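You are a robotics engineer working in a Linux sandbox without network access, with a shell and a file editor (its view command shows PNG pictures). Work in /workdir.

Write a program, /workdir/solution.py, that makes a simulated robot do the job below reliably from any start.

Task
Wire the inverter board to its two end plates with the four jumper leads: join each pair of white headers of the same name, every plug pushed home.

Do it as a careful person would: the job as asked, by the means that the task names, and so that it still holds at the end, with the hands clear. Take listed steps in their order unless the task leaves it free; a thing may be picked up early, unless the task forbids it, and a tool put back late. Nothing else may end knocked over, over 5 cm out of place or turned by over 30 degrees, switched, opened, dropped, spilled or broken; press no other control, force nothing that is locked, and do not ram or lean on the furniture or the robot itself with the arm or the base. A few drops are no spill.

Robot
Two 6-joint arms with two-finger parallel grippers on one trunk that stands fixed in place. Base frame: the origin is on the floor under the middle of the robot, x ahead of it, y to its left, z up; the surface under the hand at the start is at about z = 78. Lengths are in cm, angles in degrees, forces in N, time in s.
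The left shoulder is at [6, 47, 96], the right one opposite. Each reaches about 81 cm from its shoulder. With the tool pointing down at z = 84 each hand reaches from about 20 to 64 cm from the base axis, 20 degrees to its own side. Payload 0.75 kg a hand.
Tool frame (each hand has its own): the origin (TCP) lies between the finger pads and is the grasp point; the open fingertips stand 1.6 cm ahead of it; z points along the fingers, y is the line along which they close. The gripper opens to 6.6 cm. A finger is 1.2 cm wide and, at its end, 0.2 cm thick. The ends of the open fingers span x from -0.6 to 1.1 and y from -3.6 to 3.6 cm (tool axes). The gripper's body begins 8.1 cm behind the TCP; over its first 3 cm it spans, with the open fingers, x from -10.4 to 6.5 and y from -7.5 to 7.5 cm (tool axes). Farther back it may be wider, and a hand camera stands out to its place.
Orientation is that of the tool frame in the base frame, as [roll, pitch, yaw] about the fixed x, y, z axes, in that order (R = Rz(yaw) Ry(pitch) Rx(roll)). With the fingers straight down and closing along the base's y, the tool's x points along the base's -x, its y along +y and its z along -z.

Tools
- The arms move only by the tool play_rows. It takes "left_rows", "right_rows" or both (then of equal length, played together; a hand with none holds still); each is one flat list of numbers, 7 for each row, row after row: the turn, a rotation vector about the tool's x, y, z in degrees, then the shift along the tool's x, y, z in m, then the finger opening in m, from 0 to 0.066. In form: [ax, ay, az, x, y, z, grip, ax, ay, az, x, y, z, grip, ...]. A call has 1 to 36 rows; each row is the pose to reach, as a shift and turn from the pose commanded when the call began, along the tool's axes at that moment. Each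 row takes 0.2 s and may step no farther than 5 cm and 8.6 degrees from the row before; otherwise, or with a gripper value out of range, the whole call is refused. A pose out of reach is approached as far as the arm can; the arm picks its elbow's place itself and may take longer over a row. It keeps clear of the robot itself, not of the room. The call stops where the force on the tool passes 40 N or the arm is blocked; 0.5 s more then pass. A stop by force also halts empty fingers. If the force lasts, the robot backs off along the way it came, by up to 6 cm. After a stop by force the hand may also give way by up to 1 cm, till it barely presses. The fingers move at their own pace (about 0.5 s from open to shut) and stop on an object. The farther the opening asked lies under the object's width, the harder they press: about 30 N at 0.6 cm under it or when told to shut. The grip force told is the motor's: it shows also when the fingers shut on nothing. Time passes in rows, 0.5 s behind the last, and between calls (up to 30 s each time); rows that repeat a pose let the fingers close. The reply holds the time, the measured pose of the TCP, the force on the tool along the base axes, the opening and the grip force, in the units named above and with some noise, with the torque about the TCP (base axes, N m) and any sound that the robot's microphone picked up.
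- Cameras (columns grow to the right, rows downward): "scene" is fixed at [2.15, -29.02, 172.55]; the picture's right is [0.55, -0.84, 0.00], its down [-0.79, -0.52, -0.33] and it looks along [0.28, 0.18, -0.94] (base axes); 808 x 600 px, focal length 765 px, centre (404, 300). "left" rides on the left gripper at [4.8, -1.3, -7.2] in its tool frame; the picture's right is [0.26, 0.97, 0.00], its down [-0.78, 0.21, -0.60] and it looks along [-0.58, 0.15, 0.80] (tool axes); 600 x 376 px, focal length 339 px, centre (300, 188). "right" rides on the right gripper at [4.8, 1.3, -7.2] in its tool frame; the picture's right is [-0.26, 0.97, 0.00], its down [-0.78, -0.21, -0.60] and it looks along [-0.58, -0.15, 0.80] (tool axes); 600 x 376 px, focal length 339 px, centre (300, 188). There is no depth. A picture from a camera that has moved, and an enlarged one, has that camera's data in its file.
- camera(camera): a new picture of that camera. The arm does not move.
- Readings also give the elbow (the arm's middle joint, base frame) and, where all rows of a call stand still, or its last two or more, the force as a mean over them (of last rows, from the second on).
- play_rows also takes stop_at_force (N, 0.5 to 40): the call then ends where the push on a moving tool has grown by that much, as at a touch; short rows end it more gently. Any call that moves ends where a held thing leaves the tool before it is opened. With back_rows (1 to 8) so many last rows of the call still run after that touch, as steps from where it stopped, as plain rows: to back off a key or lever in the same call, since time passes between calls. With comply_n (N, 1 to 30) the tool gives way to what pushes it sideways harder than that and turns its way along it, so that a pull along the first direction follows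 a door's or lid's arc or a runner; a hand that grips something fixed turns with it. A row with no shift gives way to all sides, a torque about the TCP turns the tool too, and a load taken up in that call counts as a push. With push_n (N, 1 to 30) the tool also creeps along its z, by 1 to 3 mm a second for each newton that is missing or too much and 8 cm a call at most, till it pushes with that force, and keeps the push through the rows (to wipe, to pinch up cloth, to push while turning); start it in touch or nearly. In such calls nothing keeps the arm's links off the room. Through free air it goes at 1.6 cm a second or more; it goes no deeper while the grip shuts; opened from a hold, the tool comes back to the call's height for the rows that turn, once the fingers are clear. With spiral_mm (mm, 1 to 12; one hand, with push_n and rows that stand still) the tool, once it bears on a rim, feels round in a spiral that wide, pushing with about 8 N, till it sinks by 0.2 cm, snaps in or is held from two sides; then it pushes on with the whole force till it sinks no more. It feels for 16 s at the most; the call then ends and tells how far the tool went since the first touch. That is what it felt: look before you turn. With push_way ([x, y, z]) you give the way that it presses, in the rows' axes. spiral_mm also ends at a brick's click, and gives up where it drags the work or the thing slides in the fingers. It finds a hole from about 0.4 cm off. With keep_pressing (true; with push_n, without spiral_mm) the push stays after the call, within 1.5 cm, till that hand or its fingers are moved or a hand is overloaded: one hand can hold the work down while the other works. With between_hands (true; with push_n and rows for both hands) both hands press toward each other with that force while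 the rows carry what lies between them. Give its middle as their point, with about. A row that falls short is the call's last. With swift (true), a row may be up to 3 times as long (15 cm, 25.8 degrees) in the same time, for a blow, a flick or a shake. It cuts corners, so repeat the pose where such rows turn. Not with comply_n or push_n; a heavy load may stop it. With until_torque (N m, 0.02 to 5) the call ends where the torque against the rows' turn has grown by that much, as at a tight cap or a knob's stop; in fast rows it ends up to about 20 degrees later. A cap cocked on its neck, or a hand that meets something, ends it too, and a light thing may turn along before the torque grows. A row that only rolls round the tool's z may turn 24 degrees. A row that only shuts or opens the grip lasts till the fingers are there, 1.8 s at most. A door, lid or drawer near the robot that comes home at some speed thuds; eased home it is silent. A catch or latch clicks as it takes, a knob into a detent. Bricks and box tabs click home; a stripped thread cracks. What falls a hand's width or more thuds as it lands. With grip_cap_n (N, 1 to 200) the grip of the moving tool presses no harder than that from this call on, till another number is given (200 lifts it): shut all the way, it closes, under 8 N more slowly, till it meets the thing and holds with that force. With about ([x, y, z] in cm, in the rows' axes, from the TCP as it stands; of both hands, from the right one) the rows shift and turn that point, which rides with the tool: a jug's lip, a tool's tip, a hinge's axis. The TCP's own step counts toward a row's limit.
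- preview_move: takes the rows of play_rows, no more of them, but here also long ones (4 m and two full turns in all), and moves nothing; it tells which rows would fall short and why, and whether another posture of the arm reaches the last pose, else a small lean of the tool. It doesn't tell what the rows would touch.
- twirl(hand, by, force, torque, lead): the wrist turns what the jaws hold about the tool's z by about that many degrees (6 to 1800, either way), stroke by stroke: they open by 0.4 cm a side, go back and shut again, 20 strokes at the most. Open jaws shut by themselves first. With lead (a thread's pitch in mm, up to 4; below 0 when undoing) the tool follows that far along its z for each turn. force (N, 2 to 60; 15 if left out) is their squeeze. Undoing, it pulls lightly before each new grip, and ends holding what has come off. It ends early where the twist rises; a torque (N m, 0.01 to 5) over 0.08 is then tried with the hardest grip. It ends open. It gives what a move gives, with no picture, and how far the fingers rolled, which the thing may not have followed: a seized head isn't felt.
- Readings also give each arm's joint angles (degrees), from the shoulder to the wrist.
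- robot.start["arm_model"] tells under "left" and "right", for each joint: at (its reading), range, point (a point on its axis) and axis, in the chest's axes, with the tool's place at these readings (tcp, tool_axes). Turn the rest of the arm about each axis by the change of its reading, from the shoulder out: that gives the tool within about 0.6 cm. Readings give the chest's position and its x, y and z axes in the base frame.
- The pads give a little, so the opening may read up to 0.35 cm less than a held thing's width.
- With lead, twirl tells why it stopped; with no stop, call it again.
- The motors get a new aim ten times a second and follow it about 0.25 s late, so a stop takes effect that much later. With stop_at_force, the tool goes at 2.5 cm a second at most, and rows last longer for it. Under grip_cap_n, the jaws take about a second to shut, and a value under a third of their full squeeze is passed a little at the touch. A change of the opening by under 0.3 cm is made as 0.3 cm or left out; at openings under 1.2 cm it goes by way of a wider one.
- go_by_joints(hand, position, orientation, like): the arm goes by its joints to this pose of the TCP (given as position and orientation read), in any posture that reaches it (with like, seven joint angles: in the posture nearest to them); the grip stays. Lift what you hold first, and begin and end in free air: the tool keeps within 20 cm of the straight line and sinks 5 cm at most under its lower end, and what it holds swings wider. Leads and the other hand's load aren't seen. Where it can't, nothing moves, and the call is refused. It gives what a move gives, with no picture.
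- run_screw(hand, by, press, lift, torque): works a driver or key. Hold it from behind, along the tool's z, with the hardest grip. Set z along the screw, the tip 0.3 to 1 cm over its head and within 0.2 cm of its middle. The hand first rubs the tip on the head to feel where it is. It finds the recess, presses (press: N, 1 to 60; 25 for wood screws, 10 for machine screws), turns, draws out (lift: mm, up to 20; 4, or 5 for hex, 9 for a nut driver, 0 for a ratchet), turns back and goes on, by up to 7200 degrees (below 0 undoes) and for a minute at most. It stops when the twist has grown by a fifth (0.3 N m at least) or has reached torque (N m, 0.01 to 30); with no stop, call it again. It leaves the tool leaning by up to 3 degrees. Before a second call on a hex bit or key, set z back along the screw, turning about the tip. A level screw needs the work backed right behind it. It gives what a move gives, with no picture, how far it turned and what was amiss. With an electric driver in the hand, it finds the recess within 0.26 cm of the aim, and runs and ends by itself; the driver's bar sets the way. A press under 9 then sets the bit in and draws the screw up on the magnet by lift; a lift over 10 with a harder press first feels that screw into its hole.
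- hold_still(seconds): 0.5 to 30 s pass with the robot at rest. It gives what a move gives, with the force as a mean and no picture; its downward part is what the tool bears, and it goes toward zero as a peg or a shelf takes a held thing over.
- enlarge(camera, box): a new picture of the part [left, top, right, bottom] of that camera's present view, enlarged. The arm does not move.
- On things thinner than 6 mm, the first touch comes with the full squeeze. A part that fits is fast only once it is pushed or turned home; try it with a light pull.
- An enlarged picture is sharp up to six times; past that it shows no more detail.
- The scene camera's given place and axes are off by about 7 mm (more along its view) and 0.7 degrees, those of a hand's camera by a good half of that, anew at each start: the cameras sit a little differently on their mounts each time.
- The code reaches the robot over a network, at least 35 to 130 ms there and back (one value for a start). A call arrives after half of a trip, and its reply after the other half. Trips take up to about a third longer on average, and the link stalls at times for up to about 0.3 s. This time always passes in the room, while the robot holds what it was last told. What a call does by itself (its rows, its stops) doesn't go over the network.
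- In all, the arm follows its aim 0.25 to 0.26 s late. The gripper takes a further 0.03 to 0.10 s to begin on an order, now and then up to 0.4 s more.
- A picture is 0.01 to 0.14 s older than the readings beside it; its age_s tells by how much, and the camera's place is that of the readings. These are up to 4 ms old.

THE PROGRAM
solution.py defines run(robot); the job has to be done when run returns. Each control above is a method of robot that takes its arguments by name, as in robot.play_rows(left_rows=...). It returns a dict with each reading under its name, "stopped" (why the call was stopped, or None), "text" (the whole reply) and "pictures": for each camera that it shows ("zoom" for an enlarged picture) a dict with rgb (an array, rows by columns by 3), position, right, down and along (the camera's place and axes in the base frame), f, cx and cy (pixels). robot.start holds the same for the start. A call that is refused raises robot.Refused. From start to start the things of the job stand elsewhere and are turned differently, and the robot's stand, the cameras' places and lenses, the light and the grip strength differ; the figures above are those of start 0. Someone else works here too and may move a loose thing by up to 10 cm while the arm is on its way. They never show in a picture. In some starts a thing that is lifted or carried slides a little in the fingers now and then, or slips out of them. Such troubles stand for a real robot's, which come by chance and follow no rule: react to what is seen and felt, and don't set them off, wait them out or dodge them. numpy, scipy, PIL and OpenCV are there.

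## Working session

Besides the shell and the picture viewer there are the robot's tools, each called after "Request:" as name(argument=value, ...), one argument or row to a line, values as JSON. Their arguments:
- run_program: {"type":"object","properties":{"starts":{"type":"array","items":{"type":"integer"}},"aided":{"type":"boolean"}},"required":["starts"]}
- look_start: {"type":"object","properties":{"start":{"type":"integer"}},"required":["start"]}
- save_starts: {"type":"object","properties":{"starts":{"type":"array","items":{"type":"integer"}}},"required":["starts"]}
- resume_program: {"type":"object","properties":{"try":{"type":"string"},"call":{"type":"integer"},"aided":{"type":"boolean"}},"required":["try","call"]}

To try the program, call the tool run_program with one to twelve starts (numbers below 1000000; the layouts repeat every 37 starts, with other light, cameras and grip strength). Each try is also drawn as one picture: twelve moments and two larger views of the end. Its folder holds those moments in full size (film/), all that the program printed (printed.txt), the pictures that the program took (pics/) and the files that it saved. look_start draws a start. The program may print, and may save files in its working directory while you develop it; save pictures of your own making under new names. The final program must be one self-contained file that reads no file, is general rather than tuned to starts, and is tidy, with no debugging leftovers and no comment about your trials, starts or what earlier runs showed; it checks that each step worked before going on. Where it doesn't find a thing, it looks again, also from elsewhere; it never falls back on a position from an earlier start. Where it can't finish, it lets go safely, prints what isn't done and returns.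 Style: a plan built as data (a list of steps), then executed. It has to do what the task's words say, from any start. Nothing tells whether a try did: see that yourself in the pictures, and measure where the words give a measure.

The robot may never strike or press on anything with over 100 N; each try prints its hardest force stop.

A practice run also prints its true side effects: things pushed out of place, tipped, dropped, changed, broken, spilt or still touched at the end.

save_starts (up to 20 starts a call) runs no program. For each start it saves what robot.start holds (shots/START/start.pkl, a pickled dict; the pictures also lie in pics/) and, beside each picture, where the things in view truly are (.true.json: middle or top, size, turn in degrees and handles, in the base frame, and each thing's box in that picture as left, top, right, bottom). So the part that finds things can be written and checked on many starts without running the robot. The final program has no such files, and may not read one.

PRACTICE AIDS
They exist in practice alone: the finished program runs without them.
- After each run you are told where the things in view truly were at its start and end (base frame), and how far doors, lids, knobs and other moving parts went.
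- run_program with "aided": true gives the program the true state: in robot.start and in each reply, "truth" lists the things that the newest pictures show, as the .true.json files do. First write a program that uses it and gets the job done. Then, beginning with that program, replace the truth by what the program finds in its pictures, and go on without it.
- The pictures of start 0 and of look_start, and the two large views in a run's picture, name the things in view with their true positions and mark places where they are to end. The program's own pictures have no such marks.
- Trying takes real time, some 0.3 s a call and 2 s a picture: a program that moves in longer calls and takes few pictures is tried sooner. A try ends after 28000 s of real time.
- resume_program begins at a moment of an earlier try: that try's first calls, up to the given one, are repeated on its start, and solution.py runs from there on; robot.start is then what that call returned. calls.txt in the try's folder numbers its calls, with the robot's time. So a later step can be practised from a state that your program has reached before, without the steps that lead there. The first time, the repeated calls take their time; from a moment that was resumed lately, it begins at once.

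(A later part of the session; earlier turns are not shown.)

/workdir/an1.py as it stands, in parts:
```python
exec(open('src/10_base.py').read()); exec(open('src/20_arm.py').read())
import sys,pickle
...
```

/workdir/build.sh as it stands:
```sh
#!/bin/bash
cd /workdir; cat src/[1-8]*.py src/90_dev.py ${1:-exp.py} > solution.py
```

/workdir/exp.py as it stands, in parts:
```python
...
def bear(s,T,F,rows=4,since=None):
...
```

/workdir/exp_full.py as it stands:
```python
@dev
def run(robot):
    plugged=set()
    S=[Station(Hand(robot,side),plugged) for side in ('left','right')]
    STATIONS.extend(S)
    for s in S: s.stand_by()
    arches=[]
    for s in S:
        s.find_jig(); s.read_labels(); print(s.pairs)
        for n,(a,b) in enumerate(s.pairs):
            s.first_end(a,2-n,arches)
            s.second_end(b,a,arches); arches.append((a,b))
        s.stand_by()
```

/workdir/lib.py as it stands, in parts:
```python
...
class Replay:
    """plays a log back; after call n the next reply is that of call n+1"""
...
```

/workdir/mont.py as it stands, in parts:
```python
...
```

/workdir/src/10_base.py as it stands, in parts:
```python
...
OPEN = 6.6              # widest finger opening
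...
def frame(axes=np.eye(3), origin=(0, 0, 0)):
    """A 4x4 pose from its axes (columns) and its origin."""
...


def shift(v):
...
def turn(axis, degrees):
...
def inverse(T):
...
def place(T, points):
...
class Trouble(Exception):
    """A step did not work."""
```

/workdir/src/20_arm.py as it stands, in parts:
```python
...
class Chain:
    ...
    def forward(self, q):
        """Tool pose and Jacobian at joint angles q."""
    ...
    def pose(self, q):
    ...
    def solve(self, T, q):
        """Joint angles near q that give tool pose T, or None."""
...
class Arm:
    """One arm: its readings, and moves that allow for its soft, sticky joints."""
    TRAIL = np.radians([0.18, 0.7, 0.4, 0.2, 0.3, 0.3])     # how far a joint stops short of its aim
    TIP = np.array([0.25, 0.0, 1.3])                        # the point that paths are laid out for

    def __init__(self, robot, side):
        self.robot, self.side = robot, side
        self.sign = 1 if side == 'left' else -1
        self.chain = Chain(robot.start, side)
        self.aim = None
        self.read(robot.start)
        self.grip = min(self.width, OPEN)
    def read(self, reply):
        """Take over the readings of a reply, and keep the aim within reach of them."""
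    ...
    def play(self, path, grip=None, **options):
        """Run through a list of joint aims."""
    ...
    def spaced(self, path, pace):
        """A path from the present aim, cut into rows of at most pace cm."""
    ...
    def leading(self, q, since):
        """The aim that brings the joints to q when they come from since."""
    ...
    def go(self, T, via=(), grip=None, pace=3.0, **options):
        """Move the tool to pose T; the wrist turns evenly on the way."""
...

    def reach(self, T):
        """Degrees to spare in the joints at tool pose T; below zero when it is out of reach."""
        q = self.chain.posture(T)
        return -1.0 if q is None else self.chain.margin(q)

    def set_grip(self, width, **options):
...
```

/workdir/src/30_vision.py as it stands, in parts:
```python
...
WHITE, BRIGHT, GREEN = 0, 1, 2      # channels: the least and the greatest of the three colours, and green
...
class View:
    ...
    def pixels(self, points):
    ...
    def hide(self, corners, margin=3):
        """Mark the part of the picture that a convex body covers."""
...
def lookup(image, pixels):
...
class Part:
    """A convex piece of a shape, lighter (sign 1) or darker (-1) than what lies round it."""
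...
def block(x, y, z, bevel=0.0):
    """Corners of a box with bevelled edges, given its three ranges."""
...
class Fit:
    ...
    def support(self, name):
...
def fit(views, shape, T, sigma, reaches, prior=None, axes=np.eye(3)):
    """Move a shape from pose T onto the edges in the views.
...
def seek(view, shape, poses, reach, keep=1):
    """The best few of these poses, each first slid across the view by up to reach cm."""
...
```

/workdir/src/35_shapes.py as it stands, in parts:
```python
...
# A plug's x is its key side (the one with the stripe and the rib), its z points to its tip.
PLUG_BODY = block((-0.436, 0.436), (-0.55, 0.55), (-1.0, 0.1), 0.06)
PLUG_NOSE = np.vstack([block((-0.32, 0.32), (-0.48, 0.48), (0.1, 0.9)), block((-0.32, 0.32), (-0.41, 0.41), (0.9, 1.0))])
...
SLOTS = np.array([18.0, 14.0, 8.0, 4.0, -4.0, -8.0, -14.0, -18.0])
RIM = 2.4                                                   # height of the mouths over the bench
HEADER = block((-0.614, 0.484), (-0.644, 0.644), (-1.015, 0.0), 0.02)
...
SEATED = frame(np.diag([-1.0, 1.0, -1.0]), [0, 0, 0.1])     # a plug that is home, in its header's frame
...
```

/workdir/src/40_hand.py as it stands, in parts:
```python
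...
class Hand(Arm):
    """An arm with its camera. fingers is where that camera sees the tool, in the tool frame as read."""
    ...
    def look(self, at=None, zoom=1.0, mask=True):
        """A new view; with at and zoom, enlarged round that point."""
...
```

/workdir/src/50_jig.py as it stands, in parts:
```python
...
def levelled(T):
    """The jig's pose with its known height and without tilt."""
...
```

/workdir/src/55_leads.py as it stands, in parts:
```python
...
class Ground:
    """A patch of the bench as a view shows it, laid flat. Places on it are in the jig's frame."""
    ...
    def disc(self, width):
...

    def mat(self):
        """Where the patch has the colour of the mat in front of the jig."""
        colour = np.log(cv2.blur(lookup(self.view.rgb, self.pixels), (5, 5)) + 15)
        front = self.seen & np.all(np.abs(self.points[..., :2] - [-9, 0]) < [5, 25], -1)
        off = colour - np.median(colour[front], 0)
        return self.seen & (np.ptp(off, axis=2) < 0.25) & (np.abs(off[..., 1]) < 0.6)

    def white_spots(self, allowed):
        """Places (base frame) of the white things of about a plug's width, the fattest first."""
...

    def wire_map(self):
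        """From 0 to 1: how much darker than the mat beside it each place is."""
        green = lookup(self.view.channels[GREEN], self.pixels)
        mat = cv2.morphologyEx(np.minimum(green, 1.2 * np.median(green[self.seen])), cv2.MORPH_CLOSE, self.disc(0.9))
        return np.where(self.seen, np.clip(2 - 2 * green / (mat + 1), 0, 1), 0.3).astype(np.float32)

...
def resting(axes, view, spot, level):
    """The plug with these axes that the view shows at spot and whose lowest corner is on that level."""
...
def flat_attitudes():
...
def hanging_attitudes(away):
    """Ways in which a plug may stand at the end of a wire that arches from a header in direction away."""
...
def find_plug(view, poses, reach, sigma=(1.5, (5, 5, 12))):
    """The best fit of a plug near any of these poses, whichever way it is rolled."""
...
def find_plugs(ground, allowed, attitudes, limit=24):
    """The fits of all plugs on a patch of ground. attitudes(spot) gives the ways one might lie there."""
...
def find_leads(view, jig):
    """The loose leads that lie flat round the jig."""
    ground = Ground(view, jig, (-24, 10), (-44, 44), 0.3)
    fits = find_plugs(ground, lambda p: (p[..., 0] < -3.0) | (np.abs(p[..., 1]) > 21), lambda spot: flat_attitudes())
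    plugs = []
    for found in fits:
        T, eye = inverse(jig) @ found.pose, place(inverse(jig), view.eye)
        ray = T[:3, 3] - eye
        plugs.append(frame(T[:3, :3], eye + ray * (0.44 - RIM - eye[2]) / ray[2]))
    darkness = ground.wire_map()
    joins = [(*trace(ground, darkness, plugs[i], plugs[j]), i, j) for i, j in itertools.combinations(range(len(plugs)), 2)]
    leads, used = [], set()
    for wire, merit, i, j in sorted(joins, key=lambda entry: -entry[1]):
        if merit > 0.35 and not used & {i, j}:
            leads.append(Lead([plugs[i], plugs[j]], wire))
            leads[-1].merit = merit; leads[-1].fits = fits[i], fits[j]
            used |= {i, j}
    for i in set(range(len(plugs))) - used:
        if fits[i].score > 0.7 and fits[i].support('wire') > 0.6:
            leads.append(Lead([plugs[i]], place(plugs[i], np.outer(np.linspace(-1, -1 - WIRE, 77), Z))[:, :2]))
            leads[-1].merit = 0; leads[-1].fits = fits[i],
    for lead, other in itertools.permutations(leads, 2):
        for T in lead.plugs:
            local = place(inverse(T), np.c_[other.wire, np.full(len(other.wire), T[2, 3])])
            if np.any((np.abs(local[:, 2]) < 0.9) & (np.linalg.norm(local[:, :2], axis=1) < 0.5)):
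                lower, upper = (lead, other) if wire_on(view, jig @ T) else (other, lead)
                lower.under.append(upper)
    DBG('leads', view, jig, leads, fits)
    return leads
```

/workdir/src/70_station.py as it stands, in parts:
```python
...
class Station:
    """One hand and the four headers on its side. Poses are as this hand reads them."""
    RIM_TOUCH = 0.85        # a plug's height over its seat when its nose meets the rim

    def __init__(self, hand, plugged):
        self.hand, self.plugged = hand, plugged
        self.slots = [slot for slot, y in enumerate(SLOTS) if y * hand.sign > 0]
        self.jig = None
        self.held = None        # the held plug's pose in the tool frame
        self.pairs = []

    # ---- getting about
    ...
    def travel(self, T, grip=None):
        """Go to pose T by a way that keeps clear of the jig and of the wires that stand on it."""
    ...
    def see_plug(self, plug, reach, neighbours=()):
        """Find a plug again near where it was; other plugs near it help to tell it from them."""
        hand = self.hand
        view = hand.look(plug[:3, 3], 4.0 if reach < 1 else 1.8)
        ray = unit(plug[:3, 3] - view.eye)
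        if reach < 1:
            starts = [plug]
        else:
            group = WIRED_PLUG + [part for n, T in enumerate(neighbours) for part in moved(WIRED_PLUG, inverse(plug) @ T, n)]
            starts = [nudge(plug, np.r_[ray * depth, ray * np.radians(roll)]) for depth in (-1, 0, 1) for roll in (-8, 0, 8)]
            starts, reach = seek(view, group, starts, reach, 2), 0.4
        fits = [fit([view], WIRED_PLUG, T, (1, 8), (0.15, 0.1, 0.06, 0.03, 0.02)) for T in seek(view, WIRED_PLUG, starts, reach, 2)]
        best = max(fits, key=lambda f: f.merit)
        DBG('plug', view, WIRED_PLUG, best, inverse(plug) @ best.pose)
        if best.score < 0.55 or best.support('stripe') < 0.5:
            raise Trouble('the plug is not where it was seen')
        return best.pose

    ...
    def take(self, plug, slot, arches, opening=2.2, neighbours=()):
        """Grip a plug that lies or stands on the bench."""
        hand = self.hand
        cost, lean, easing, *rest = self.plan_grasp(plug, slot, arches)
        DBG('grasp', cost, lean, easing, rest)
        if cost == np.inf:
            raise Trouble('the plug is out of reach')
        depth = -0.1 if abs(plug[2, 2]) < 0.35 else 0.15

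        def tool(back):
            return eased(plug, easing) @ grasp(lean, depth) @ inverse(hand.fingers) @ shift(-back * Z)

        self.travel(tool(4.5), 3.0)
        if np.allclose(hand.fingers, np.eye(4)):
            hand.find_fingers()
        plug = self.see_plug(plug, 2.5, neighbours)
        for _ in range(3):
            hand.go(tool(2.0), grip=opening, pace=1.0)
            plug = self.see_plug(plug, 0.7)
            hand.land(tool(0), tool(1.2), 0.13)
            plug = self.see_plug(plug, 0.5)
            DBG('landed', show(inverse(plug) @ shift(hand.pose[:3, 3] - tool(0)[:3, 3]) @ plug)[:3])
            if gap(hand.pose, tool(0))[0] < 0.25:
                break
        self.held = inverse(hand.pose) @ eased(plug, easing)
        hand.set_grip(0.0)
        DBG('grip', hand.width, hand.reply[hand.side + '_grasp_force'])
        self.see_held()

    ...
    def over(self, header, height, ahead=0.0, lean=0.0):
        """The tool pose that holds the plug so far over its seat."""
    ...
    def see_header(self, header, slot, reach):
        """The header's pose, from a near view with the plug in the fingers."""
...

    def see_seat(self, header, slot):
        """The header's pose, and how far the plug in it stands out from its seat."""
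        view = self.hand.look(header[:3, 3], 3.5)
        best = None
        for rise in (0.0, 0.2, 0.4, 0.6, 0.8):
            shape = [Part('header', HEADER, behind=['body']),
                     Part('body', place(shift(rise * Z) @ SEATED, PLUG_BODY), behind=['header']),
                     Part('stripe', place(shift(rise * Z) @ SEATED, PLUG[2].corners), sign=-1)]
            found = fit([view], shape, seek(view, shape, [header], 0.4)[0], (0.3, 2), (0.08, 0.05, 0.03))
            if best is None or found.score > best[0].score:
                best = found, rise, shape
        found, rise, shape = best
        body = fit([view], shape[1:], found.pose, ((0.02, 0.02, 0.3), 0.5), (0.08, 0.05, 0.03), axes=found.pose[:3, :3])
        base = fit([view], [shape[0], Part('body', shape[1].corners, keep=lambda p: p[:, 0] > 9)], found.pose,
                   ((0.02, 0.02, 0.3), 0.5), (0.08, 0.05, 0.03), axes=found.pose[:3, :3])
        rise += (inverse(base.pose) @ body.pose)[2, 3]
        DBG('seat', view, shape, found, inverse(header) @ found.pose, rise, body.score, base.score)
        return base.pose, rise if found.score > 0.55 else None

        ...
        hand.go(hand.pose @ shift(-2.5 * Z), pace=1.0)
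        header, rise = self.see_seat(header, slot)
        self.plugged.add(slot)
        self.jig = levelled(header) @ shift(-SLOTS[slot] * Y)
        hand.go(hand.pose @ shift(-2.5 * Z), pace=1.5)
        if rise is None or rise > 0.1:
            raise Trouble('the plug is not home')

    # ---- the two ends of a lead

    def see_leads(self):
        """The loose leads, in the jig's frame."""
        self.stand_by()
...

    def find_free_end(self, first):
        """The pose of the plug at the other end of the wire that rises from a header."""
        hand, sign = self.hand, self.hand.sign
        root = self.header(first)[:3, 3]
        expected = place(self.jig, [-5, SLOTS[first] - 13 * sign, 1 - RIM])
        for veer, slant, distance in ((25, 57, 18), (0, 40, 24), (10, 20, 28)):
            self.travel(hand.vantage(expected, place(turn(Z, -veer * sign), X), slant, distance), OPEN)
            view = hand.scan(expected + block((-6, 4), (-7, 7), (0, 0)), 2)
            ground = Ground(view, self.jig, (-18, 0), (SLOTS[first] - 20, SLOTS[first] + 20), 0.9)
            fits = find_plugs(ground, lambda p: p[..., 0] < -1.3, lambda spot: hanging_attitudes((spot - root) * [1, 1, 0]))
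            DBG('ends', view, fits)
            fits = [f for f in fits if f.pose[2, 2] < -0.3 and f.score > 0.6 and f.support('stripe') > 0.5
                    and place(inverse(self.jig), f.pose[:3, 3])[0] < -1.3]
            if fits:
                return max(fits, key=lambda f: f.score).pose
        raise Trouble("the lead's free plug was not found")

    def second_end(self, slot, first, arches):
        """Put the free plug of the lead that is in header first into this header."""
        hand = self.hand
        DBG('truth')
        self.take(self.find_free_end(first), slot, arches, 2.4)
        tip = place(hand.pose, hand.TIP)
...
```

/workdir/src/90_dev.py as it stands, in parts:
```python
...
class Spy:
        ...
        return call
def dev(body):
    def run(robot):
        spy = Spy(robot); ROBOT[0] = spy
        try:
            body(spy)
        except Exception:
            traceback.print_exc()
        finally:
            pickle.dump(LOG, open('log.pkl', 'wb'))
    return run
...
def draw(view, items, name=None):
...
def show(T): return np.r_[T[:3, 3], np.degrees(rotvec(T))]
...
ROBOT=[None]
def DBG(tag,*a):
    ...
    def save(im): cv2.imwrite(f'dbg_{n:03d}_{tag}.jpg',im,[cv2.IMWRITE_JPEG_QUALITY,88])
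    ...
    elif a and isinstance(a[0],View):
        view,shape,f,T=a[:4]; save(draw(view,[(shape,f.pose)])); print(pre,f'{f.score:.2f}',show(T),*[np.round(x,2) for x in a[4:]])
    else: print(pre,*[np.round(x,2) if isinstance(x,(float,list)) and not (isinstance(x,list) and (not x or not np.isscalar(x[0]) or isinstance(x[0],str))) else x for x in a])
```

View /workdir/tmp/a.png

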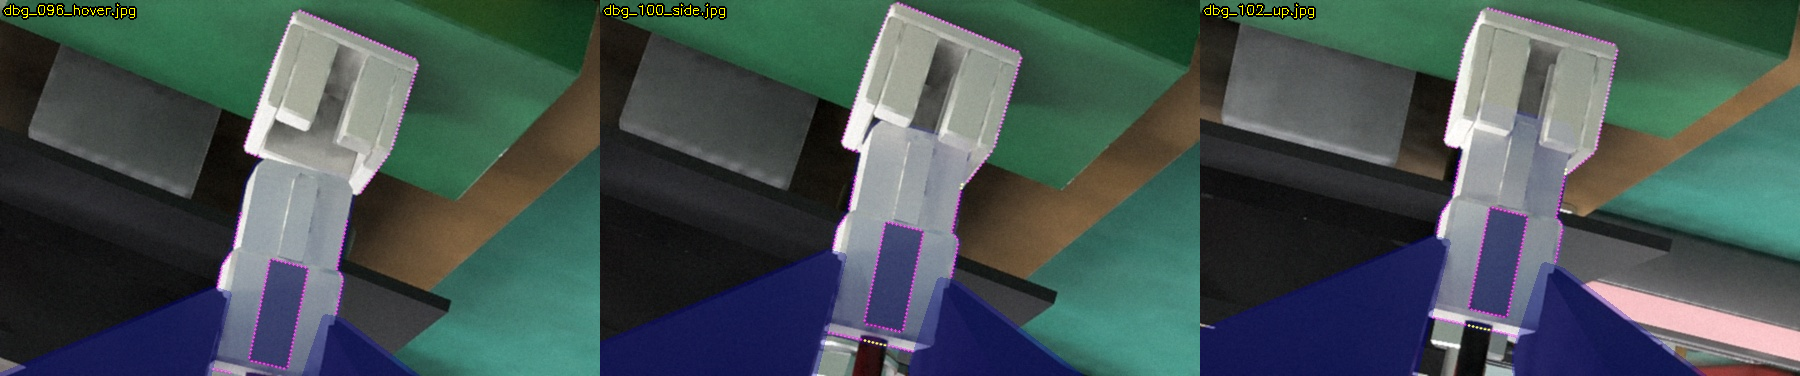

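```bash
cd /workdir; python3 - <<'EOF'
p='src/35_shapes.py'; s=open(p).read()
a=s.index('PLUG_BODY ='); b=s.index('WIRED_PLUG')
s=s[:a]+'''NOSE_TIP = np.array([0, 0, 0.978])
PLUG_BODY = block((-0.426, 0.426), (-0.538, 0.538), (-0.978, 0.098), 0.06)
PLUG_NOSE = np.vstack([block((-0.313, 0.313), (-0.47, 0.47), (0.098, 0.88)),
                       block((-0.313, 0.313), (-0.4, 0.4), (0.88, 0.978))])
STRIPE = block((0.437, 0.437), (-0.183, 0.183), (-0.91, 0.044))
PLUG = [Part('body', PLUG_BODY, behind=['nose']), Part('nose', PLUG_NOSE, behind=['body']),
        Part('stripe', STRIPE, sign=-1, facing=X)]
STUB = [[0.13 * np.cos(a), 0.13 * np.sin(a), z] for a in np.arange(8) * np.pi / 4 for z in (-2.2, -0.978)]
'''+s[b:]
open(p,'w').write(s)

p='src/20_arm.py'; s=open(p).read()
s=s.replace("""    TIP = np""","""    STIFFNESS = np.array([62, 260, 280, 55, 115, 15.0])     # N m for each radian between a joint and its aim
    TIP = np""")
s=s.replace("""    def reach(self, T):""","""    def bear(self, T, force, point, rows=4):
        \"\"\"Aim at pose T, which is near, and beyond it so far that a point of the tool pushes with this force.\"\"\"
        q = self.chain.solve(T, self.q)
        if q is None:
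            raise Trouble(f'the {self.side} hand cannot reach {np.round(T[:3, 3], 1)}')
        J = self.chain.forward(q)[1]
        torques = (J[:3] + np.cross(J[3:].T, T[:3, :3] @ point).T).T @ force / 100
        aim = self.leading(q, self.q) + torques / self.STIFFNESS
        return self.play(list(np.linspace(self.aim, aim, rows + 1)[1:]) + [aim] * 2)

    def relax(self):
        \"\"\"Stop pushing: aim at where the joints are.\"\"\"
        for _ in range(2):
            self.play(self.spaced([self.q], 1.0) + [self.q])

    def reach(self, T):""")
open(p,'w').write(s)

p='src/70_station.py'; s=open(p).read()
s=s.replace("depth = -0.1 if abs","depth = 0.02 if abs")
a=s.index('    def see_seat('); b=s.index('    # ---- the two ends')
s=s[:a]+'''    def see_mating(self):
        """Measure the held plug and the header in one picture; gives the nose's tip in the header's frame."""
        hand = self.hand
        view = hand.look(place(self.target, 0.4 * Z), 3.2)
        plug = view.tool @ self.held
        shape = [PLUG[0], PLUG[2], Part('nose', PLUG_NOSE, behind=['body'], keep=lambda p: place(
            inverse(self.target) @ plug, p)[:, 2] > 0.45)]
        held = fit([view], shape, seek(view, shape, [plug], 0.4)[0], (0.15, (3, 6, 3)), (0.1, 0.06, 0.04, 0.02),
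                   axes=plug[:3, :3])
        if held.support('stripe') < 0.5:
            raise Trouble('the plug in the fingers cannot be made out')
        DBG('mating', view, shape, held, inverse(plug) @ held.pose)
        self.held = inverse(view.tool) @ held.pose
        for corners in PLUG_BODY, PLUG_NOSE:
            view.hide(place(held.pose, corners))
        shape = [Part('header', HEADER)]
        header = fit([view], shape, seek(view, shape, [self.target], 0.3)[0], ((0.2, 0.2, 0.02), 0.2),
                     (0.08, 0.05, 0.03, 0.02), prior=self.target, axes=view.pose[:3, :3])
        if header.score > 0.5:
            self.target = header.pose
        DBG('tip', place(inverse(self.target) @ held.pose, NOSE_TIP), show(inverse(self.target) @ held.pose @ inverse(SEATED))[3:], header.score, hand.force)
        return place(inverse(self.target) @ held.pose, NOSE_TIP) * [1, hand.sign, 1]

    def cocked(self, tip, share=1.0):
        """The tool pose that has the nose's tip there, tilted so that its far outer corner is the lowest."""
        sign = self.hand.sign
        tilt = turn(Y, 9 * share) @ turn(X, -6 * share * sign) @ frame(SEATED[:3, :3])
        return self.target @ shift(np.multiply(tip, [1, sign, 1])) @ tilt @ shift(-NOSE_TIP) @ inverse(self.held)

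    def push(self, tip, share, force, rows=4):
        """Bring the nose's tip toward a place, pushing with this force; tells whether a snap was heard."""
        force = self.target[:3, :3] @ np.multiply(force, [1, self.hand.sign, 1])
        return 'snap' in self.hand.bear(self.cocked(tip, share), force, place(self.held, NOSE_TIP), rows)['text']

    def enter(self):
        """Dip a corner of the nose into the mouth, slide it into the mouth's corner and right the plug."""
        hand = self.hand
        start = np.array([-0.15, -0.16, 0.3])
        hand.go(self.cocked(start + 0.6 * Z), pace=0.8)
        self.see_mating()
        hand.go(self.cocked(start), pace=0.2)
        tip = self.see_mating()
        if np.abs(tip - start)[:2].max() > 0.3:
            return False
        self.push(start - 0.35 * Z, 1, [0, 0, -1.5])
        for force in 1.5, 2.5, 3.5:
            self.push([0.08, 0.08, -0.3], 1, [force, force, -1.5])
            tip = self.see_mating()
            if tip[:2].max() > 0.16:
                return False
            if tip[2] < -0.1 and tip[:2].min() > -0.08:
                self.push([0.04, 0.04, -0.45], 0, [0.7, 0.7, -2.5], 6)
                tip = self.see_mating()
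                return tip[2] < -0.17 and np.abs(tip[:2]).max() < 0.15
        return False

    def plug_in(self, slot):
        """Put the held plug, which is near the header, into it."""
        hand = self.hand
        self.target = self.see_header(self.header(slot), slot, 2.0)
        hand.go(self.over(self.target, 2.0), pace=1.0)
        self.target = self.see_header(self.target, slot, 0.6)
        for attempt in range(8):
            if self.enter():
                break
            hand.relax()
            hand.go(shift(0.9 * Z) @ hand.pose, pace=0.4)
        else:
            raise Trouble('the plug does not enter the header')
        for force in 4, 9, 14, 19, 24, 28:
            snapped = self.push([0, 0, -0.9], 0, [0, 0, -force], 3)
            tip = self.see_mating()
            DBG('pushed', force, snapped)
            if snapped:
                break
        hand.relax()
        hand.set_grip(2.0)
        self.held = None
        hand.go(hand.pose @ shift(-2.5 * Z), pace=1.0)
        self.plugged.add(slot)
        self.jig = levelled(self.target) @ shift(-SLOTS[slot] * Y)
        hand.go(hand.pose @ shift(-2.5 * Z), pace=1.5)
        if not snapped:
            raise Trouble('the plug is not home')

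'''+s[b:]
s=s.replace("    RIM_TOUCH = 0.85        # a plug's height over its seat when its nose meets the rim\n","")
s=s.replace("        self.pairs = []\n","        self.target = None      # the pose of the header that it is to go into\n        self.pairs = []\n")
open(p,'w').write(s)
EOF
cp exp_full.py exp.py; ./build.sh
```

```text
(no output)
```

Request:
run_program(
  starts=[0],
)

```text
start 0: the program ran to its end; ended at 198 s after 175 calls; force stops 0; side effects: none; picture: runs/028_start0/film.png
truly, at the start (base frame, cm): jumper lead middle [28.3, 3.2, 78.2]; white jumper plug middle [27.5, 13.7, 78.4], turned -176.0 degrees; white jumper plug middle [29.1, -7.2, 78.4], turned 4.0 degrees; jumper lead middle [31.2, -34.7, 78.2]; white jumper plug middle [28.7, -24.5, 78.4], turned -167.0 degrees; white jumper plug middle [33.6, -44.9, 78.4], turned 13.0 degrees; jumper lead middle [30.4, -0.9, 78.2]; white jumper plug middle [29.8, 9.6, 78.4], turned -177.0 degrees; white jumper plug middle [31.0, -11.4, 78.4], turned 3.0 degrees; jumper lead middle [32.4, -29.9, 78.2]; white jumper plug middle [30.0, -19.7, 78.4], turned -167.0 degrees; white jumper plug middle [34.8, -40.1, 78.4], turned 13.0 degrees; wiring chart middle [53.1, -3.5, 84.2], turned -90.0 degrees; fan plate of the leaning inverter of the left stac middle [61.4, 1.1, 79.8], turned -90.0 degrees; ink pad middle [59.0, 13.8, 78.8], turned -90.0 degrees; fan rotor of the leaning inverter of the left stac middle [62.7, 1.1, 80.4], turned to 0.0 degrees (shut 0.0, open 360.0)
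truly, at the end (base frame, cm): jumper lead middle [39.2, -0.1, 85.6]; white jumper plug middle [38.8, 5.0, 80.7], turned -90.0 degrees; white jumper plug middle [38.8, -5.0, 80.7], turned -90.0 degrees; jumper lead middle [31.2, -34.7, 78.2]; white jumper plug middle [28.7, -24.5, 78.4], turned -167.0 degrees; white jumper plug middle [33.6, -44.9, 78.4], turned 13.0 degrees; jumper lead middle [38.0, -5.0, 83.8]; white jumper plug middle [38.8, 1.0, 80.7], turned -90.0 degrees; white jumper plug middle [34.5, -12.0, 79.0], turned -92.0 degrees; jumper lead middle [32.4, -29.9, 78.2]; white jumper plug middle [30.0, -19.7, 78.4], turned -167.0 degrees; white jumper plug middle [34.8, -40.1, 78.4], turned 13.0 degrees; wiring chart middle [53.1, -3.5, 84.2], turned -90.0 degrees; route card middle [53.8, -23.0, 78.1], turned -87.0 degrees; terminal knob middle [58.5, -7.8, 79.1], turned -90.0 degrees; terminal knob middle [58.5, -12.6, 79.1], turned -90.0 degrees
truly, parts that move: fan rotor of the leaning inverter of the left stac turns from 0 (shut) to 360 (open) degrees: 0 at the start, 0 to 0 on the way, 0 at the end; red rocker switch of the inverter in work turns from -11 (shut) to 11 (open) degrees: -11 at the start, -11 to -11 on the way, -11 at the end
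4   0.32   2.67]
[132] leads 4 [(array([-9., 12.]), 2, 0.7, 0)]
[132] options [(np.float64(6.3), array([-7.86,  1.86])), (np.float64(3.44), array([-9.04, 22.66]))]
[132] grasp 2.93 33 0 [ 0.47 13.51]
[134] plug 0.93 [-0.59 -0.3  -0.42  0.71  1.3  -0.42]
[136] plug 0.95 [-0.02  0.05  0.01  0.31  0.16 -0.08]
[142] plug 0.95 [-0.09  0.06  0.04  0.49  3.09  0.33]
[142] landed [ 0.1  -0.08  0.04]
[143] grip 0.95 30.1
[144] held 0.92 [ 0.07 -0.06  0.04  0.06 -0.47 -0.24]
[150] held 0.84 [ 0.03  0.   -0.01 -0.48 -0.53  0.27]
[151] header 0.86 [ 0.21  0.14  0.21 -1.75  1.19 -0.32]
[154] header 0.94 [ 0.06 -0.02  0.05 -0.16  0.16  0.18]
[156] mating 0.96 [ 0.   -0.    0.    0.17 -0.4   0.05]
[156] tip [ 0.04 -0.05  0.57] [-5.65  8.59  0.42] 0.96 [  3.6 -13.   -7.2]
[158] mating 0.96 [ 0.   -0.   -0.   -0.06 -0.22  0.05]
[158] tip [-0.07 -0.12  0.35] [-6.53  8.65  0.83] 0.96 [-2.9  5.5  4.2]
[161] mating 0.95 [ 0.02  0.   -0.01 -0.5  -0.17 -0.11]
[161] tip [-0.01  0.   -0.14] [-5.36  8.61  0.39] 0.95 [-1.5 -7.9  4.8]
[163] mating 0.91 [ 0.02 -0.   -0.    0.01  0.21 -0.06]
[163] tip [ 0.02  0.   -0.3 ] [-0.05  0.1   0.12] 0.91 [-5.9 11.2  8.8]
[165] mating 0.90 [ 0.04  0.01 -0.01 -0.84  1.23 -0.13]
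[165] tip [ 0.01  0.   -0.56] [ 1.24  0.69 -0.12] 0.82 [-3.4  8.  12.6]
[165] pushed 4 False
[167] mating 0.93 [-0.01 -0.   -0.01  0.24  0.21  0.23]
[167] tip [ 0.06  0.01 -0.89] [ 0.04  0.17 -0.42] 0.86 [-2.4  0.1 16.1]
[167] pushed 9 True
[175] ends [(array([ 35.03, -11.78,  79.03]), array([-0.24, -0.57, -0.79]), array([ 0.97, -0.09, -0.23]), 0.71)]
Traceback (most recent call last):
  File "solution.py", line 1296, in run
    body(spy)
    ~~~~^^^^^
  File "solution.py", line 1358, in run
    s.second_end(b,a,arches); arches.append((a,b))
    ~~~~~~~~~~~~^^^^^^^^^^^^
  File "solution.py", line 1250, in second_end
    self.take(self.find_free_end(first), slot, arches, 2.4)
              ~~~~~~~~~~~~~~~~~~^^^^^^^
  File "solution.py", line 1235, in find_free_end
    self.travel(hand.vantage(expected, place(turn(Z, -veer * sign), X), slant, distance), OPEN)
    ~~~~~~~~~~~^^^^^^^^^^^^^^^^^^^^^^^^^^^^^^^^^^^^^^^^^^^^^^^^^^^^^^^^^^^^^^^^^^^^^^^^^^^^^^^^
  File "solution.py", line 915, in travel
    hand.go(T, [drawn[0], *high, drawn[1]], grip)
    ~~~~~~~^^^^^^^^^^^^^^^^^^^^^^^^^^^^^^^^^^^^^^
  File "solution.py", line 226, in go
    raise Trouble(f'the {self.side} hand cannot reach {np.round(T[:3, 3], 1)}')
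<run_path>.Trouble: the left hand cannot reach [ 26.7 -10.2  92.3]
```

```bash
cd /workdir; grep -v mating runs/028_start0/printed.txt | cut -c1-150 | sed -n '9,75p'
```

```text
[25] grasp 0.08 40 0 [ 1.78 16.99]
[27] fingers 0.93 [-0.41 -0.01  0.35 -0.02 -0.02  0.26]
[28] plug 0.91 [-0.65  0.06 -0.06  0.08  0.56  0.05]
[30] plug 0.94 [ 0.    0.04  0.03  0.37  0.12 -0.17]
[32] plug 0.95 [ 0.03  0.04 -0.01  0.1   0.11 -0.09]
[32] landed [-0.02 -0.03 -0.11]
[33] grip 0.95 29.8
[34] held 0.92 [ 0.02 -0.03  0.09  0.43  0.79 -0.  ]
[40] held 0.84 [ 0.    0.    0.   -0.42  0.06  0.54]
[41] header 0.92 [ 0.53  0.28  0.15 -1.52  0.63  0.21]
[44] header 0.97 [ 0.08 -0.03  0.06 -0.26  0.49 -0.08]
[46] tip [-0.25  0.09  0.61] [-5.59  8.74  0.47] 0.96 [  4.8 -12.5  -6.3]
[48] tip [-0.11 -0.22  0.32] [-6.47  9.46  0.67] 0.96 [-4.5  7.8  4.4]
[51] tip [-0.05 -0.18 -0.  ] [-6.53 10.11 -0.12] 0.95 [-1.5 -8.9  7.6]
[53] tip [ 0.01  0.01 -0.12] [-6.4  12.    0.44] 0.96 [-4.6  0.7  8.2]
[55] tip [ 0.04  0.01 -0.33] [-0.15  1.77  0.23] 0.93 [-5.1  5.9  9.5]
[57] tip [ 0.04  0.   -0.42] [ 0.87 -0.28 -0.06] 0.81 [-0.7  0.5 13.3]
[57] pushed 4 False
[59] tip [ 0.04  0.01 -0.88] [0.48 0.03 0.12] 0.85 [-1.5 -2.6 15.3]
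[59] pushed 9 True
[67] ends []
[71] ends [(array([35.65, -8.15, 78.82]), array([-0.38, -0.57, -0.73]), array([-0.92,  0.14,  0.37]), 0.77), (array([ 36.24, -11.1 ,  79.53]), array([
[71] grasp 0.16 46 0 [ 1.79 15.68]
[73] plug 0.84 [-0.61 -0.12 -0.32  0.7   1.12 -1.09]
[75] plug 0.95 [-0.04 -0.07  0.02 -0.02  0.24  0.08]
[81] plug 0.93 [-0.    0.03 -0.03  0.02  0.32  0.09]
[81] landed [0.04 0.1  0.3 ]
[83] plug 0.94 [ 0.01 -0.04  0.03  0.72 -0.65  1.86]
[89] plug 0.93 [-0.07 -0.03  0.02  0.48  0.11  0.98]
[89] landed [0.07 0.22 0.23]
[91] plug 0.92 [ 0.02 -0.03 -0.01  0.34 -0.37  1.22]
[97] plug 0.92 [-0.04 -0.06  0.04  0.4   0.14 -0.46]
[97] landed [ 0.12 -0.04 -0.2 ]
[98] grip 0.95 30.1
[99] held 0.92 [ 0.09 -0.05 -0.16  0.46  0.04  0.27]
[101] held 0.83 [-0.   -0.    0.    0.18 -0.11  0.06]
[102] header 0.96 [-0.48 -0.27  0.1  -1.47  1.18 -0.31]
[105] header 0.96 [ 0.04 -0.02  0.02 -0.09  0.39 -0.03]
[107] tip [-0.19 -0.01  0.29] [-5.46  9.54  0.53] 0.95 [  7.9 -20.1  -5.3]
[109] tip [-0.08 -0.06  0.21] [-5.98  9.16  0.69] 0.93 [  5.6 -13.5  -2.1]
[112] tip [-0.02  0.   -0.23] [-5.36  8.99  0.03] 0.92 [-3.5  2.8 -0.1]
[114] tip [ 0.02  0.01 -0.29] [-0.4  -0.29 -0.4 ] 0.86 [-6.4 14.9  8.2]
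[116] tip [ 0.03  0.   -0.37] [ 1.12 -0.23 -0.06] 0.88 [-8.  17.9 12.7]
[116] pushed 4 False
[118] tip [ 0.01  0.01 -0.59] [0.3  0.14 0.22] 0.91 [ 2.2 -7.5  9.1]
[118] pushed 9 False
[120] tip [ 0.02  0.01 -0.88] [-0.53 -0.19  0.22] 0.89 [ 0.2  3.4 15. ]
[120] pushed 14 True
[132] jig 0.80 [ 39.89 -13.48  80.53  -0.74   0.32   2.67]
[132] leads 4 [(array([-9., 12.]), 2, 0.7, 0)]
[132] options [(np.float64(6.3), array([-7.86,  1.86])), (np.float64(3.44), array([-9.04, 22.66]))]
[132] grasp 2.93 33 0 [ 0.47 13.51]
[134] plug 0.93 [-0.59 -0.3  -0.42  0.71  1.3  -0.42]
[136] plug 0.95 [-0.02  0.05  0.01  0.31  0.16 -0.08]
[142] plug 0.95 [-0.09  0.06  0.04  0.49  3.09  0.33]
[142] landed [ 0.1  -0.08  0.04]
[143] grip 0.95 30.1
[144] held 0.92 [ 0.07 -0.06  0.04  0.06 -0.47 -0.24]
[150] held 0.84 [ 0.03  0.   -0.01 -0.48 -0.53  0.27]
[151] header 0.86 [ 0.21  0.14  0.21 -1.75  1.19 -0.32]
[154] header 0.94 [ 0.06 -0.02  0.05 -0.16  0.16  0.18]
[156] tip [ 0.04 -0.05  0.57] [-5.65  8.59  0.42] 0.96 [  3.6 -13.   -7.2]
[158] tip [-0.07 -0.12  0.35] [-6.53  8.65  0.83] 0.96 [-2.9  5.5  4.2]
[161] tip [-0.01  0.   -0.14] [-5.36  8.61  0.39] 0.95 [-1.5 -7.9  4.8]
[163] tip [ 0.02  0.   -0.3 ] [-0.05  0.1   0.12] 0.91 [-5.9 11.2  8.8]
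[165] tip [ 0.01  0.   -0.56] [ 1.24  0.69 -0.12] 0.82 [-3.4  8.  12.6]
[165] pushed 4 False
```

```bash
cd /workdir/runs/028_start0; python3 ../../mont.py ../../tmp/a.png 2 0.7 dbg_067_ends.jpg dbg_071_ends.jpg dbg_175_ends.jpg dbg_097_plug.jpg; grep ends printed.txt
```

```text
[67] ends []
[71] ends [(array([35.65, -8.15, 78.82]), array([-0.38, -0.57, -0.73]), array([-0.92,  0.14,  0.37]), 0.77), (array([ 36.24, -11.1 ,  79.53]), array([ 0.29, -0.91, -0.29]), array([0.86, 0.11, 0.5 ]), 0.52), (array([ 30.75, -10.82,  78.8 ]), array([0.01, 0.25, 0.97]), array([-1.  ,  0.06, -0.01]), 0.52)]
[175] ends [(array([ 35.03, -11.78,  79.03]), array([-0.24, -0.57, -0.79]), array([ 0.97, -0.09, -0.23]), 0.71)]
```

View /workdir/tmp/a.png

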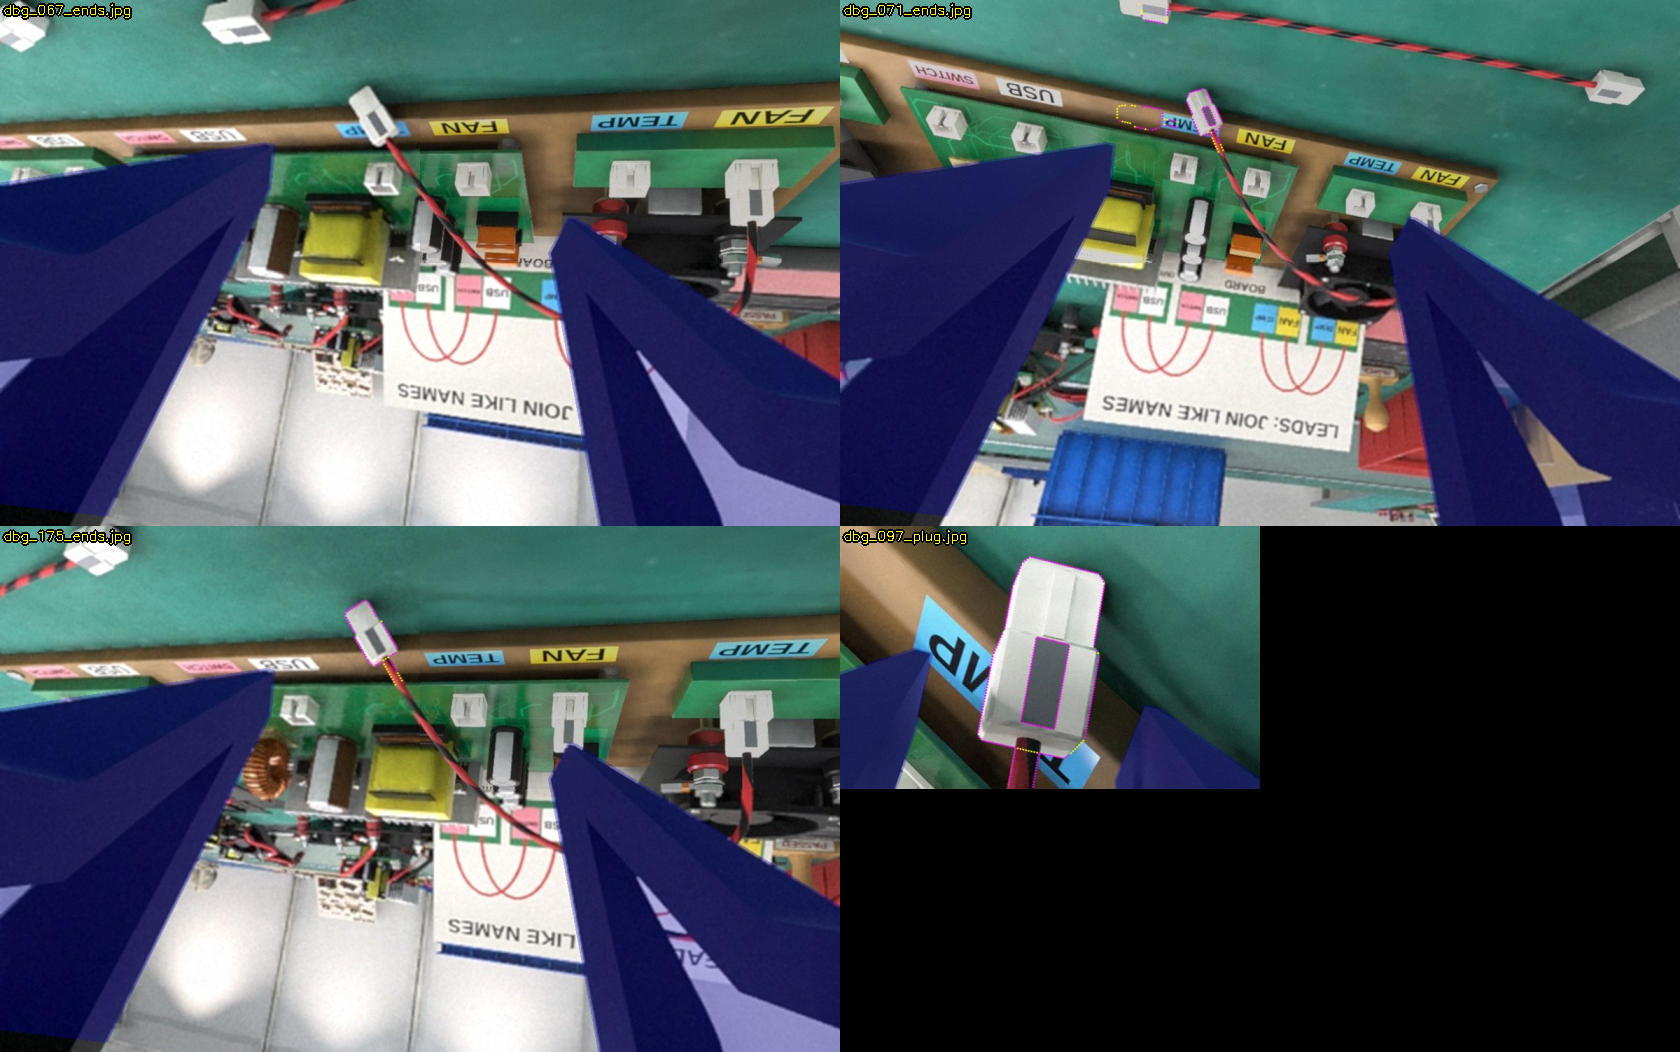

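```bash
cd /workdir; cat >> lib.py <<'EOF'
def stations(run,n):
    R=Replay(run,n); state=next(r[1] for t,r in R.log if t=='state' and r[0]==n); out=[]
    R.n=0; R.calls={c['call']:c for c in R.calls}; R.calls=[R.calls.get(i+1) for i in range(max(R.calls))]; R.n=n
    for side,(a,b) in zip(('left','right'),state):
        s=Station(Hand(R,side),set()); s.__dict__.update(a); s.hand.__dict__.update(b); out.append(s)
    return R,out
def crop(im,u,size=120,k=2.5): return cv2.resize(cv2.getRectSubPix(im,(size,size),tuple(map(float,u))),None,fx=k,fy=k)
def sheet(ims,name,cols=4):
    ims=list(ims)
    while len(ims)%cols: ims.append(ims[0]*0)
    cv2.imwrite(name,np.vstack([np.hstack(ims[i:i+cols]) for i in range(0,len(ims),cols)]))
EOF
sed -n '60,72p;168,176p' runs/028_start0/calls.txt | tr '\n' ';'
cat > t1.py <<'EOF'
from lib import *
ims=[]
for n,first in ((64,0),(172,1)):
    R,S=stations('028_start0',n); s=S[0]; hand=s.hand
    while R.calls[R.n]['name']!='camera': R.n+=1
    view=hand.look()
    ground = Ground(view, s.jig, (-18, 0), (SLOTS[first] - 20, SLOTS[first] + 20), 0.9)
    sp=ground.white_spots(lambda p: p[..., 0] < -1.3)
    im=view.rgb[...,::-1].astype(np.uint8).copy()
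    for p in sp: cv2.circle(im,tuple(view.pixels(p).astype(int)),3,(0,0,255),-1); print(place(inverse(s.jig),p))
    ims.append(im); m=np.zeros_like(im); g=ground.mat()[:,:600]; m[:g.shape[0],:g.shape[1]]=g[...,None]*255; ims.append(m)
sheet(ims,'tmp/a.png',2)
EOF
python3 t1.py
```

```text
60 65.4 s play_rows;61 66.4 s play_rows;62 67.8 s play_rows;63 69.1 s play_rows;64 70.3 s play_rows;65 73.3 s play_rows;66 73.4 s camera;67 73.5 s enlarge;68 75.9 s play_rows;69 76.0 s camera;70 76.1 s enlarge;71 76.2 s enlarge;72 80.3 s play_rows;168 189.8 s play_rows;169 190.8 s play_rows;170 192.2 s play_rows;171 193.6 s play_rows;172 194.7 s play_rows;173 197.7 s play_rows;174 197.8 s camera;175 197.9 s enlarge;[-8.63  1.5  -1.5 ]
[-3.56 13.88 -1.5 ]
[-4.06  0.69 -1.5 ]
[-9.69 -6.   -1.5 ]
```

View /workdir/tmp/a.png

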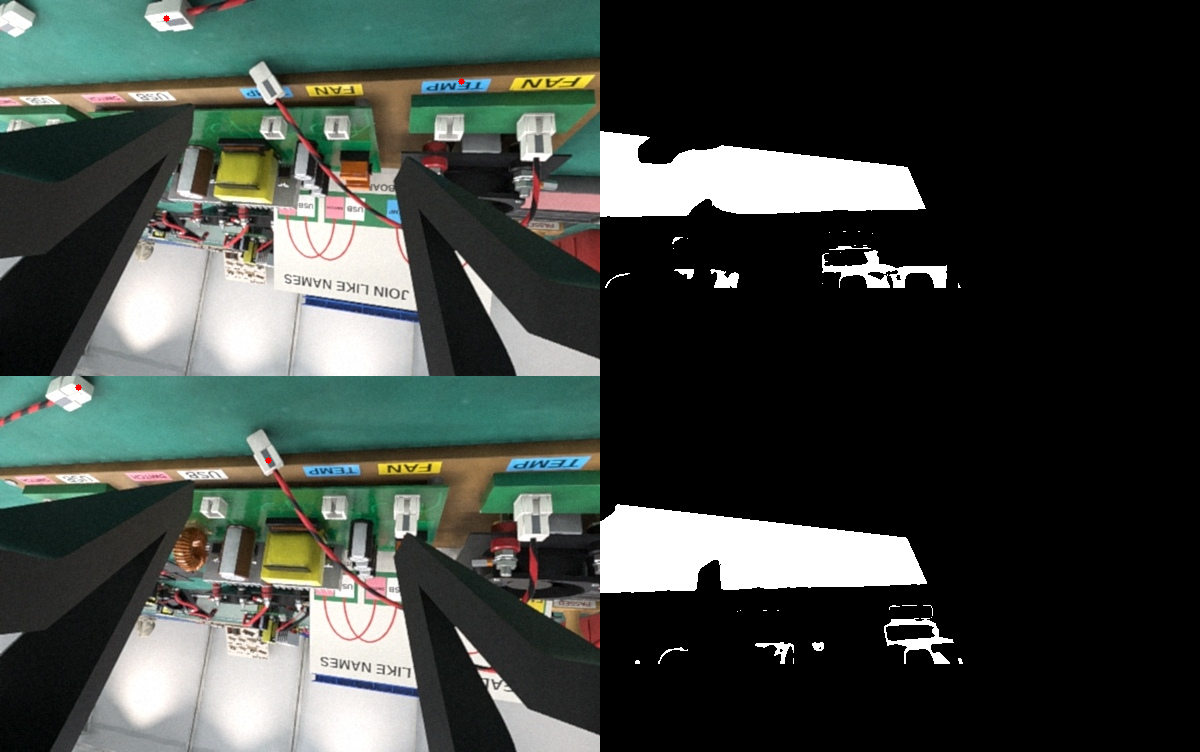

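```bash
cd /workdir; python3 - <<'EOF'
p='src/55_leads.py'; s=open(p).read()
a=s.index('    def mat(self)'); b=s.index('    def wire_map')
s=s[:a]+'''    def by_mat(self):
        """Which places have the mat round them; its colour is taken from in front of the jig."""
        colour = np.log(cv2.blur(lookup(self.view.rgb, self.pixels), (5, 5)) + 15)
        front = self.seen & np.all(np.abs(self.points[..., :2] - [-9, 0]) < [5, 25], -1)
        off = colour - np.median(colour[front], 0)
        mat = self.seen & (np.ptp(off, axis=2) < 0.25) & (np.abs(off[..., 1]) < 0.6)
        return cv2.blur(mat.astype(np.float32), (4 * self.CELLS,) * 2) > 0.2

    def white_spots(self, allowed=True):
        """Places (base frame) of the white things of about a plug's width, the fattest first."""
        white = lookup(self.view.channels[WHITE], self.pixels)
        around = cv2.morphologyEx(white, cv2.MORPH_OPEN, self.disc(2.8))
        mask = (white > 1.15 * around + 22) & self.seen
        depth = cv2.GaussianBlur(cv2.distanceTransform(mask.astype(np.uint8), cv2.DIST_L2, 3), (0, 0), 2) / self.CELLS
        peaks = np.argwhere((depth == cv2.dilate(depth, self.disc(1.2))) & (depth > 0.22) & allowed)
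        peaks = sorted(map(tuple, peaks), key=lambda cell: -depth[cell])
        return [place(self.jig, self.points[cell]) for cell in peaks]

'''+s[b:]
s=s.replace("""    fits = find_plugs(ground, lambda p: (p[..., 0] < -3.0) | (np.abs(p[..., 1]) > 21), lambda spot: flat_attitudes())
""","""    off_jig = (ground.points[..., 0] < -3.0) | (np.abs(ground.points[..., 1]) > 21)
    fits = find_plugs(ground, off_jig & ground.by_mat(), lambda spot: flat_attitudes())
""")
open(p,'w').write(s)

p='src/70_station.py'; s=open(p).read()
a=s.index('    def find_free_end('); b=s.index('    def second_end(')
s=s[:a]+'''    def find_free_end(self, first):
        """The pose of the plug at the other end of the wire that rises from a header."""
        hand, sign = self.hand, self.hand.sign
        root = self.header(first)[:3, 3]
        expected = place(self.jig, [-5, SLOTS[first] - 13 * sign, 1 - RIM])
        for veer, slant, distance in ((25, 57, 18), (15, 42, 22), (45, 50, 24), (0, 60, 22), (60, 35, 28)):
            vantage = hand.vantage(expected, place(turn(Z, -veer * sign), X), slant, distance)
            if hand.reach(vantage) < 3:
                continue
            self.travel(vantage, OPEN)
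            ground = Ground(hand.look(), self.jig, (-16, -1), (SLOTS[first] - 20, SLOTS[first] + 20), 1.1)
            for spot in sorted(ground.white_spots(), key=lambda spot: np.linalg.norm(spot - expected))[:4]:
                view = hand.look(spot, 3.0)
                poses = [resting(axes, view, spot, self.jig[2, 3] - RIM) for axes in hanging_attitudes((spot - root) * [1, 1, 0])]
                found = find_plug(view, poses, 1.0)
                DBG('ends', view, [found])
                if (found.score > 0.7 and found.support('stripe') > 0.6 and found.pose[2, 2] < -0.3
                        and place(inverse(self.jig), found.pose[:3, 3])[0] < -1.3):
                    return found.pose
        raise Trouble("the lead's free plug was not found")

'''+s[b:]
open(p,'w').write(s)
p='src/90_dev.py'; s=open(p).read()
s=s.replace("""        view,shape,f,T=a[:4]; save(draw(view,[(shape,f.pose)])); print(""","""        view,shape,f,T=a[:4]; save(draw(view,[(shape,f.pose)]))
        if tag=='mating' and np.abs(show(T)/[.05,.05,.05,2,2,2]).max()<1 and f.score>0.8: return
        print(""")
s=s.replace("""def dev(body):
    def run(robot):
        spy = Spy(robot); ROBOT[0] = spy
        try:
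            body(spy)
        except Exception:
            traceback.print_exc()
        finally:
""","""import builtins
TRACE = []
def print(*a, **k):
    import io; b = io.StringIO(); builtins.print(*a, file=b, **k); TRACE.append(b.getvalue())
    if ROBOT[0] is None or LOUD[0] or not b.getvalue().startswith('['): builtins.print(*a, **k)
LOUD = [False]
def dev(body):
    def run(robot):
        spy = Spy(robot); ROBOT[0] = spy
        try:
            body(spy)
        except Exception:
            print('at call', spy.n, ''.join(l for l in traceback.format_exc().splitlines(True) if '^^' not in l and '~~' not in l)[-500:])
        finally:
            open('trace.txt', 'w').write(''.join(TRACE))
""")
open(p,'w').write(s)
EOF
./build.sh
```

```text
(no output)
```

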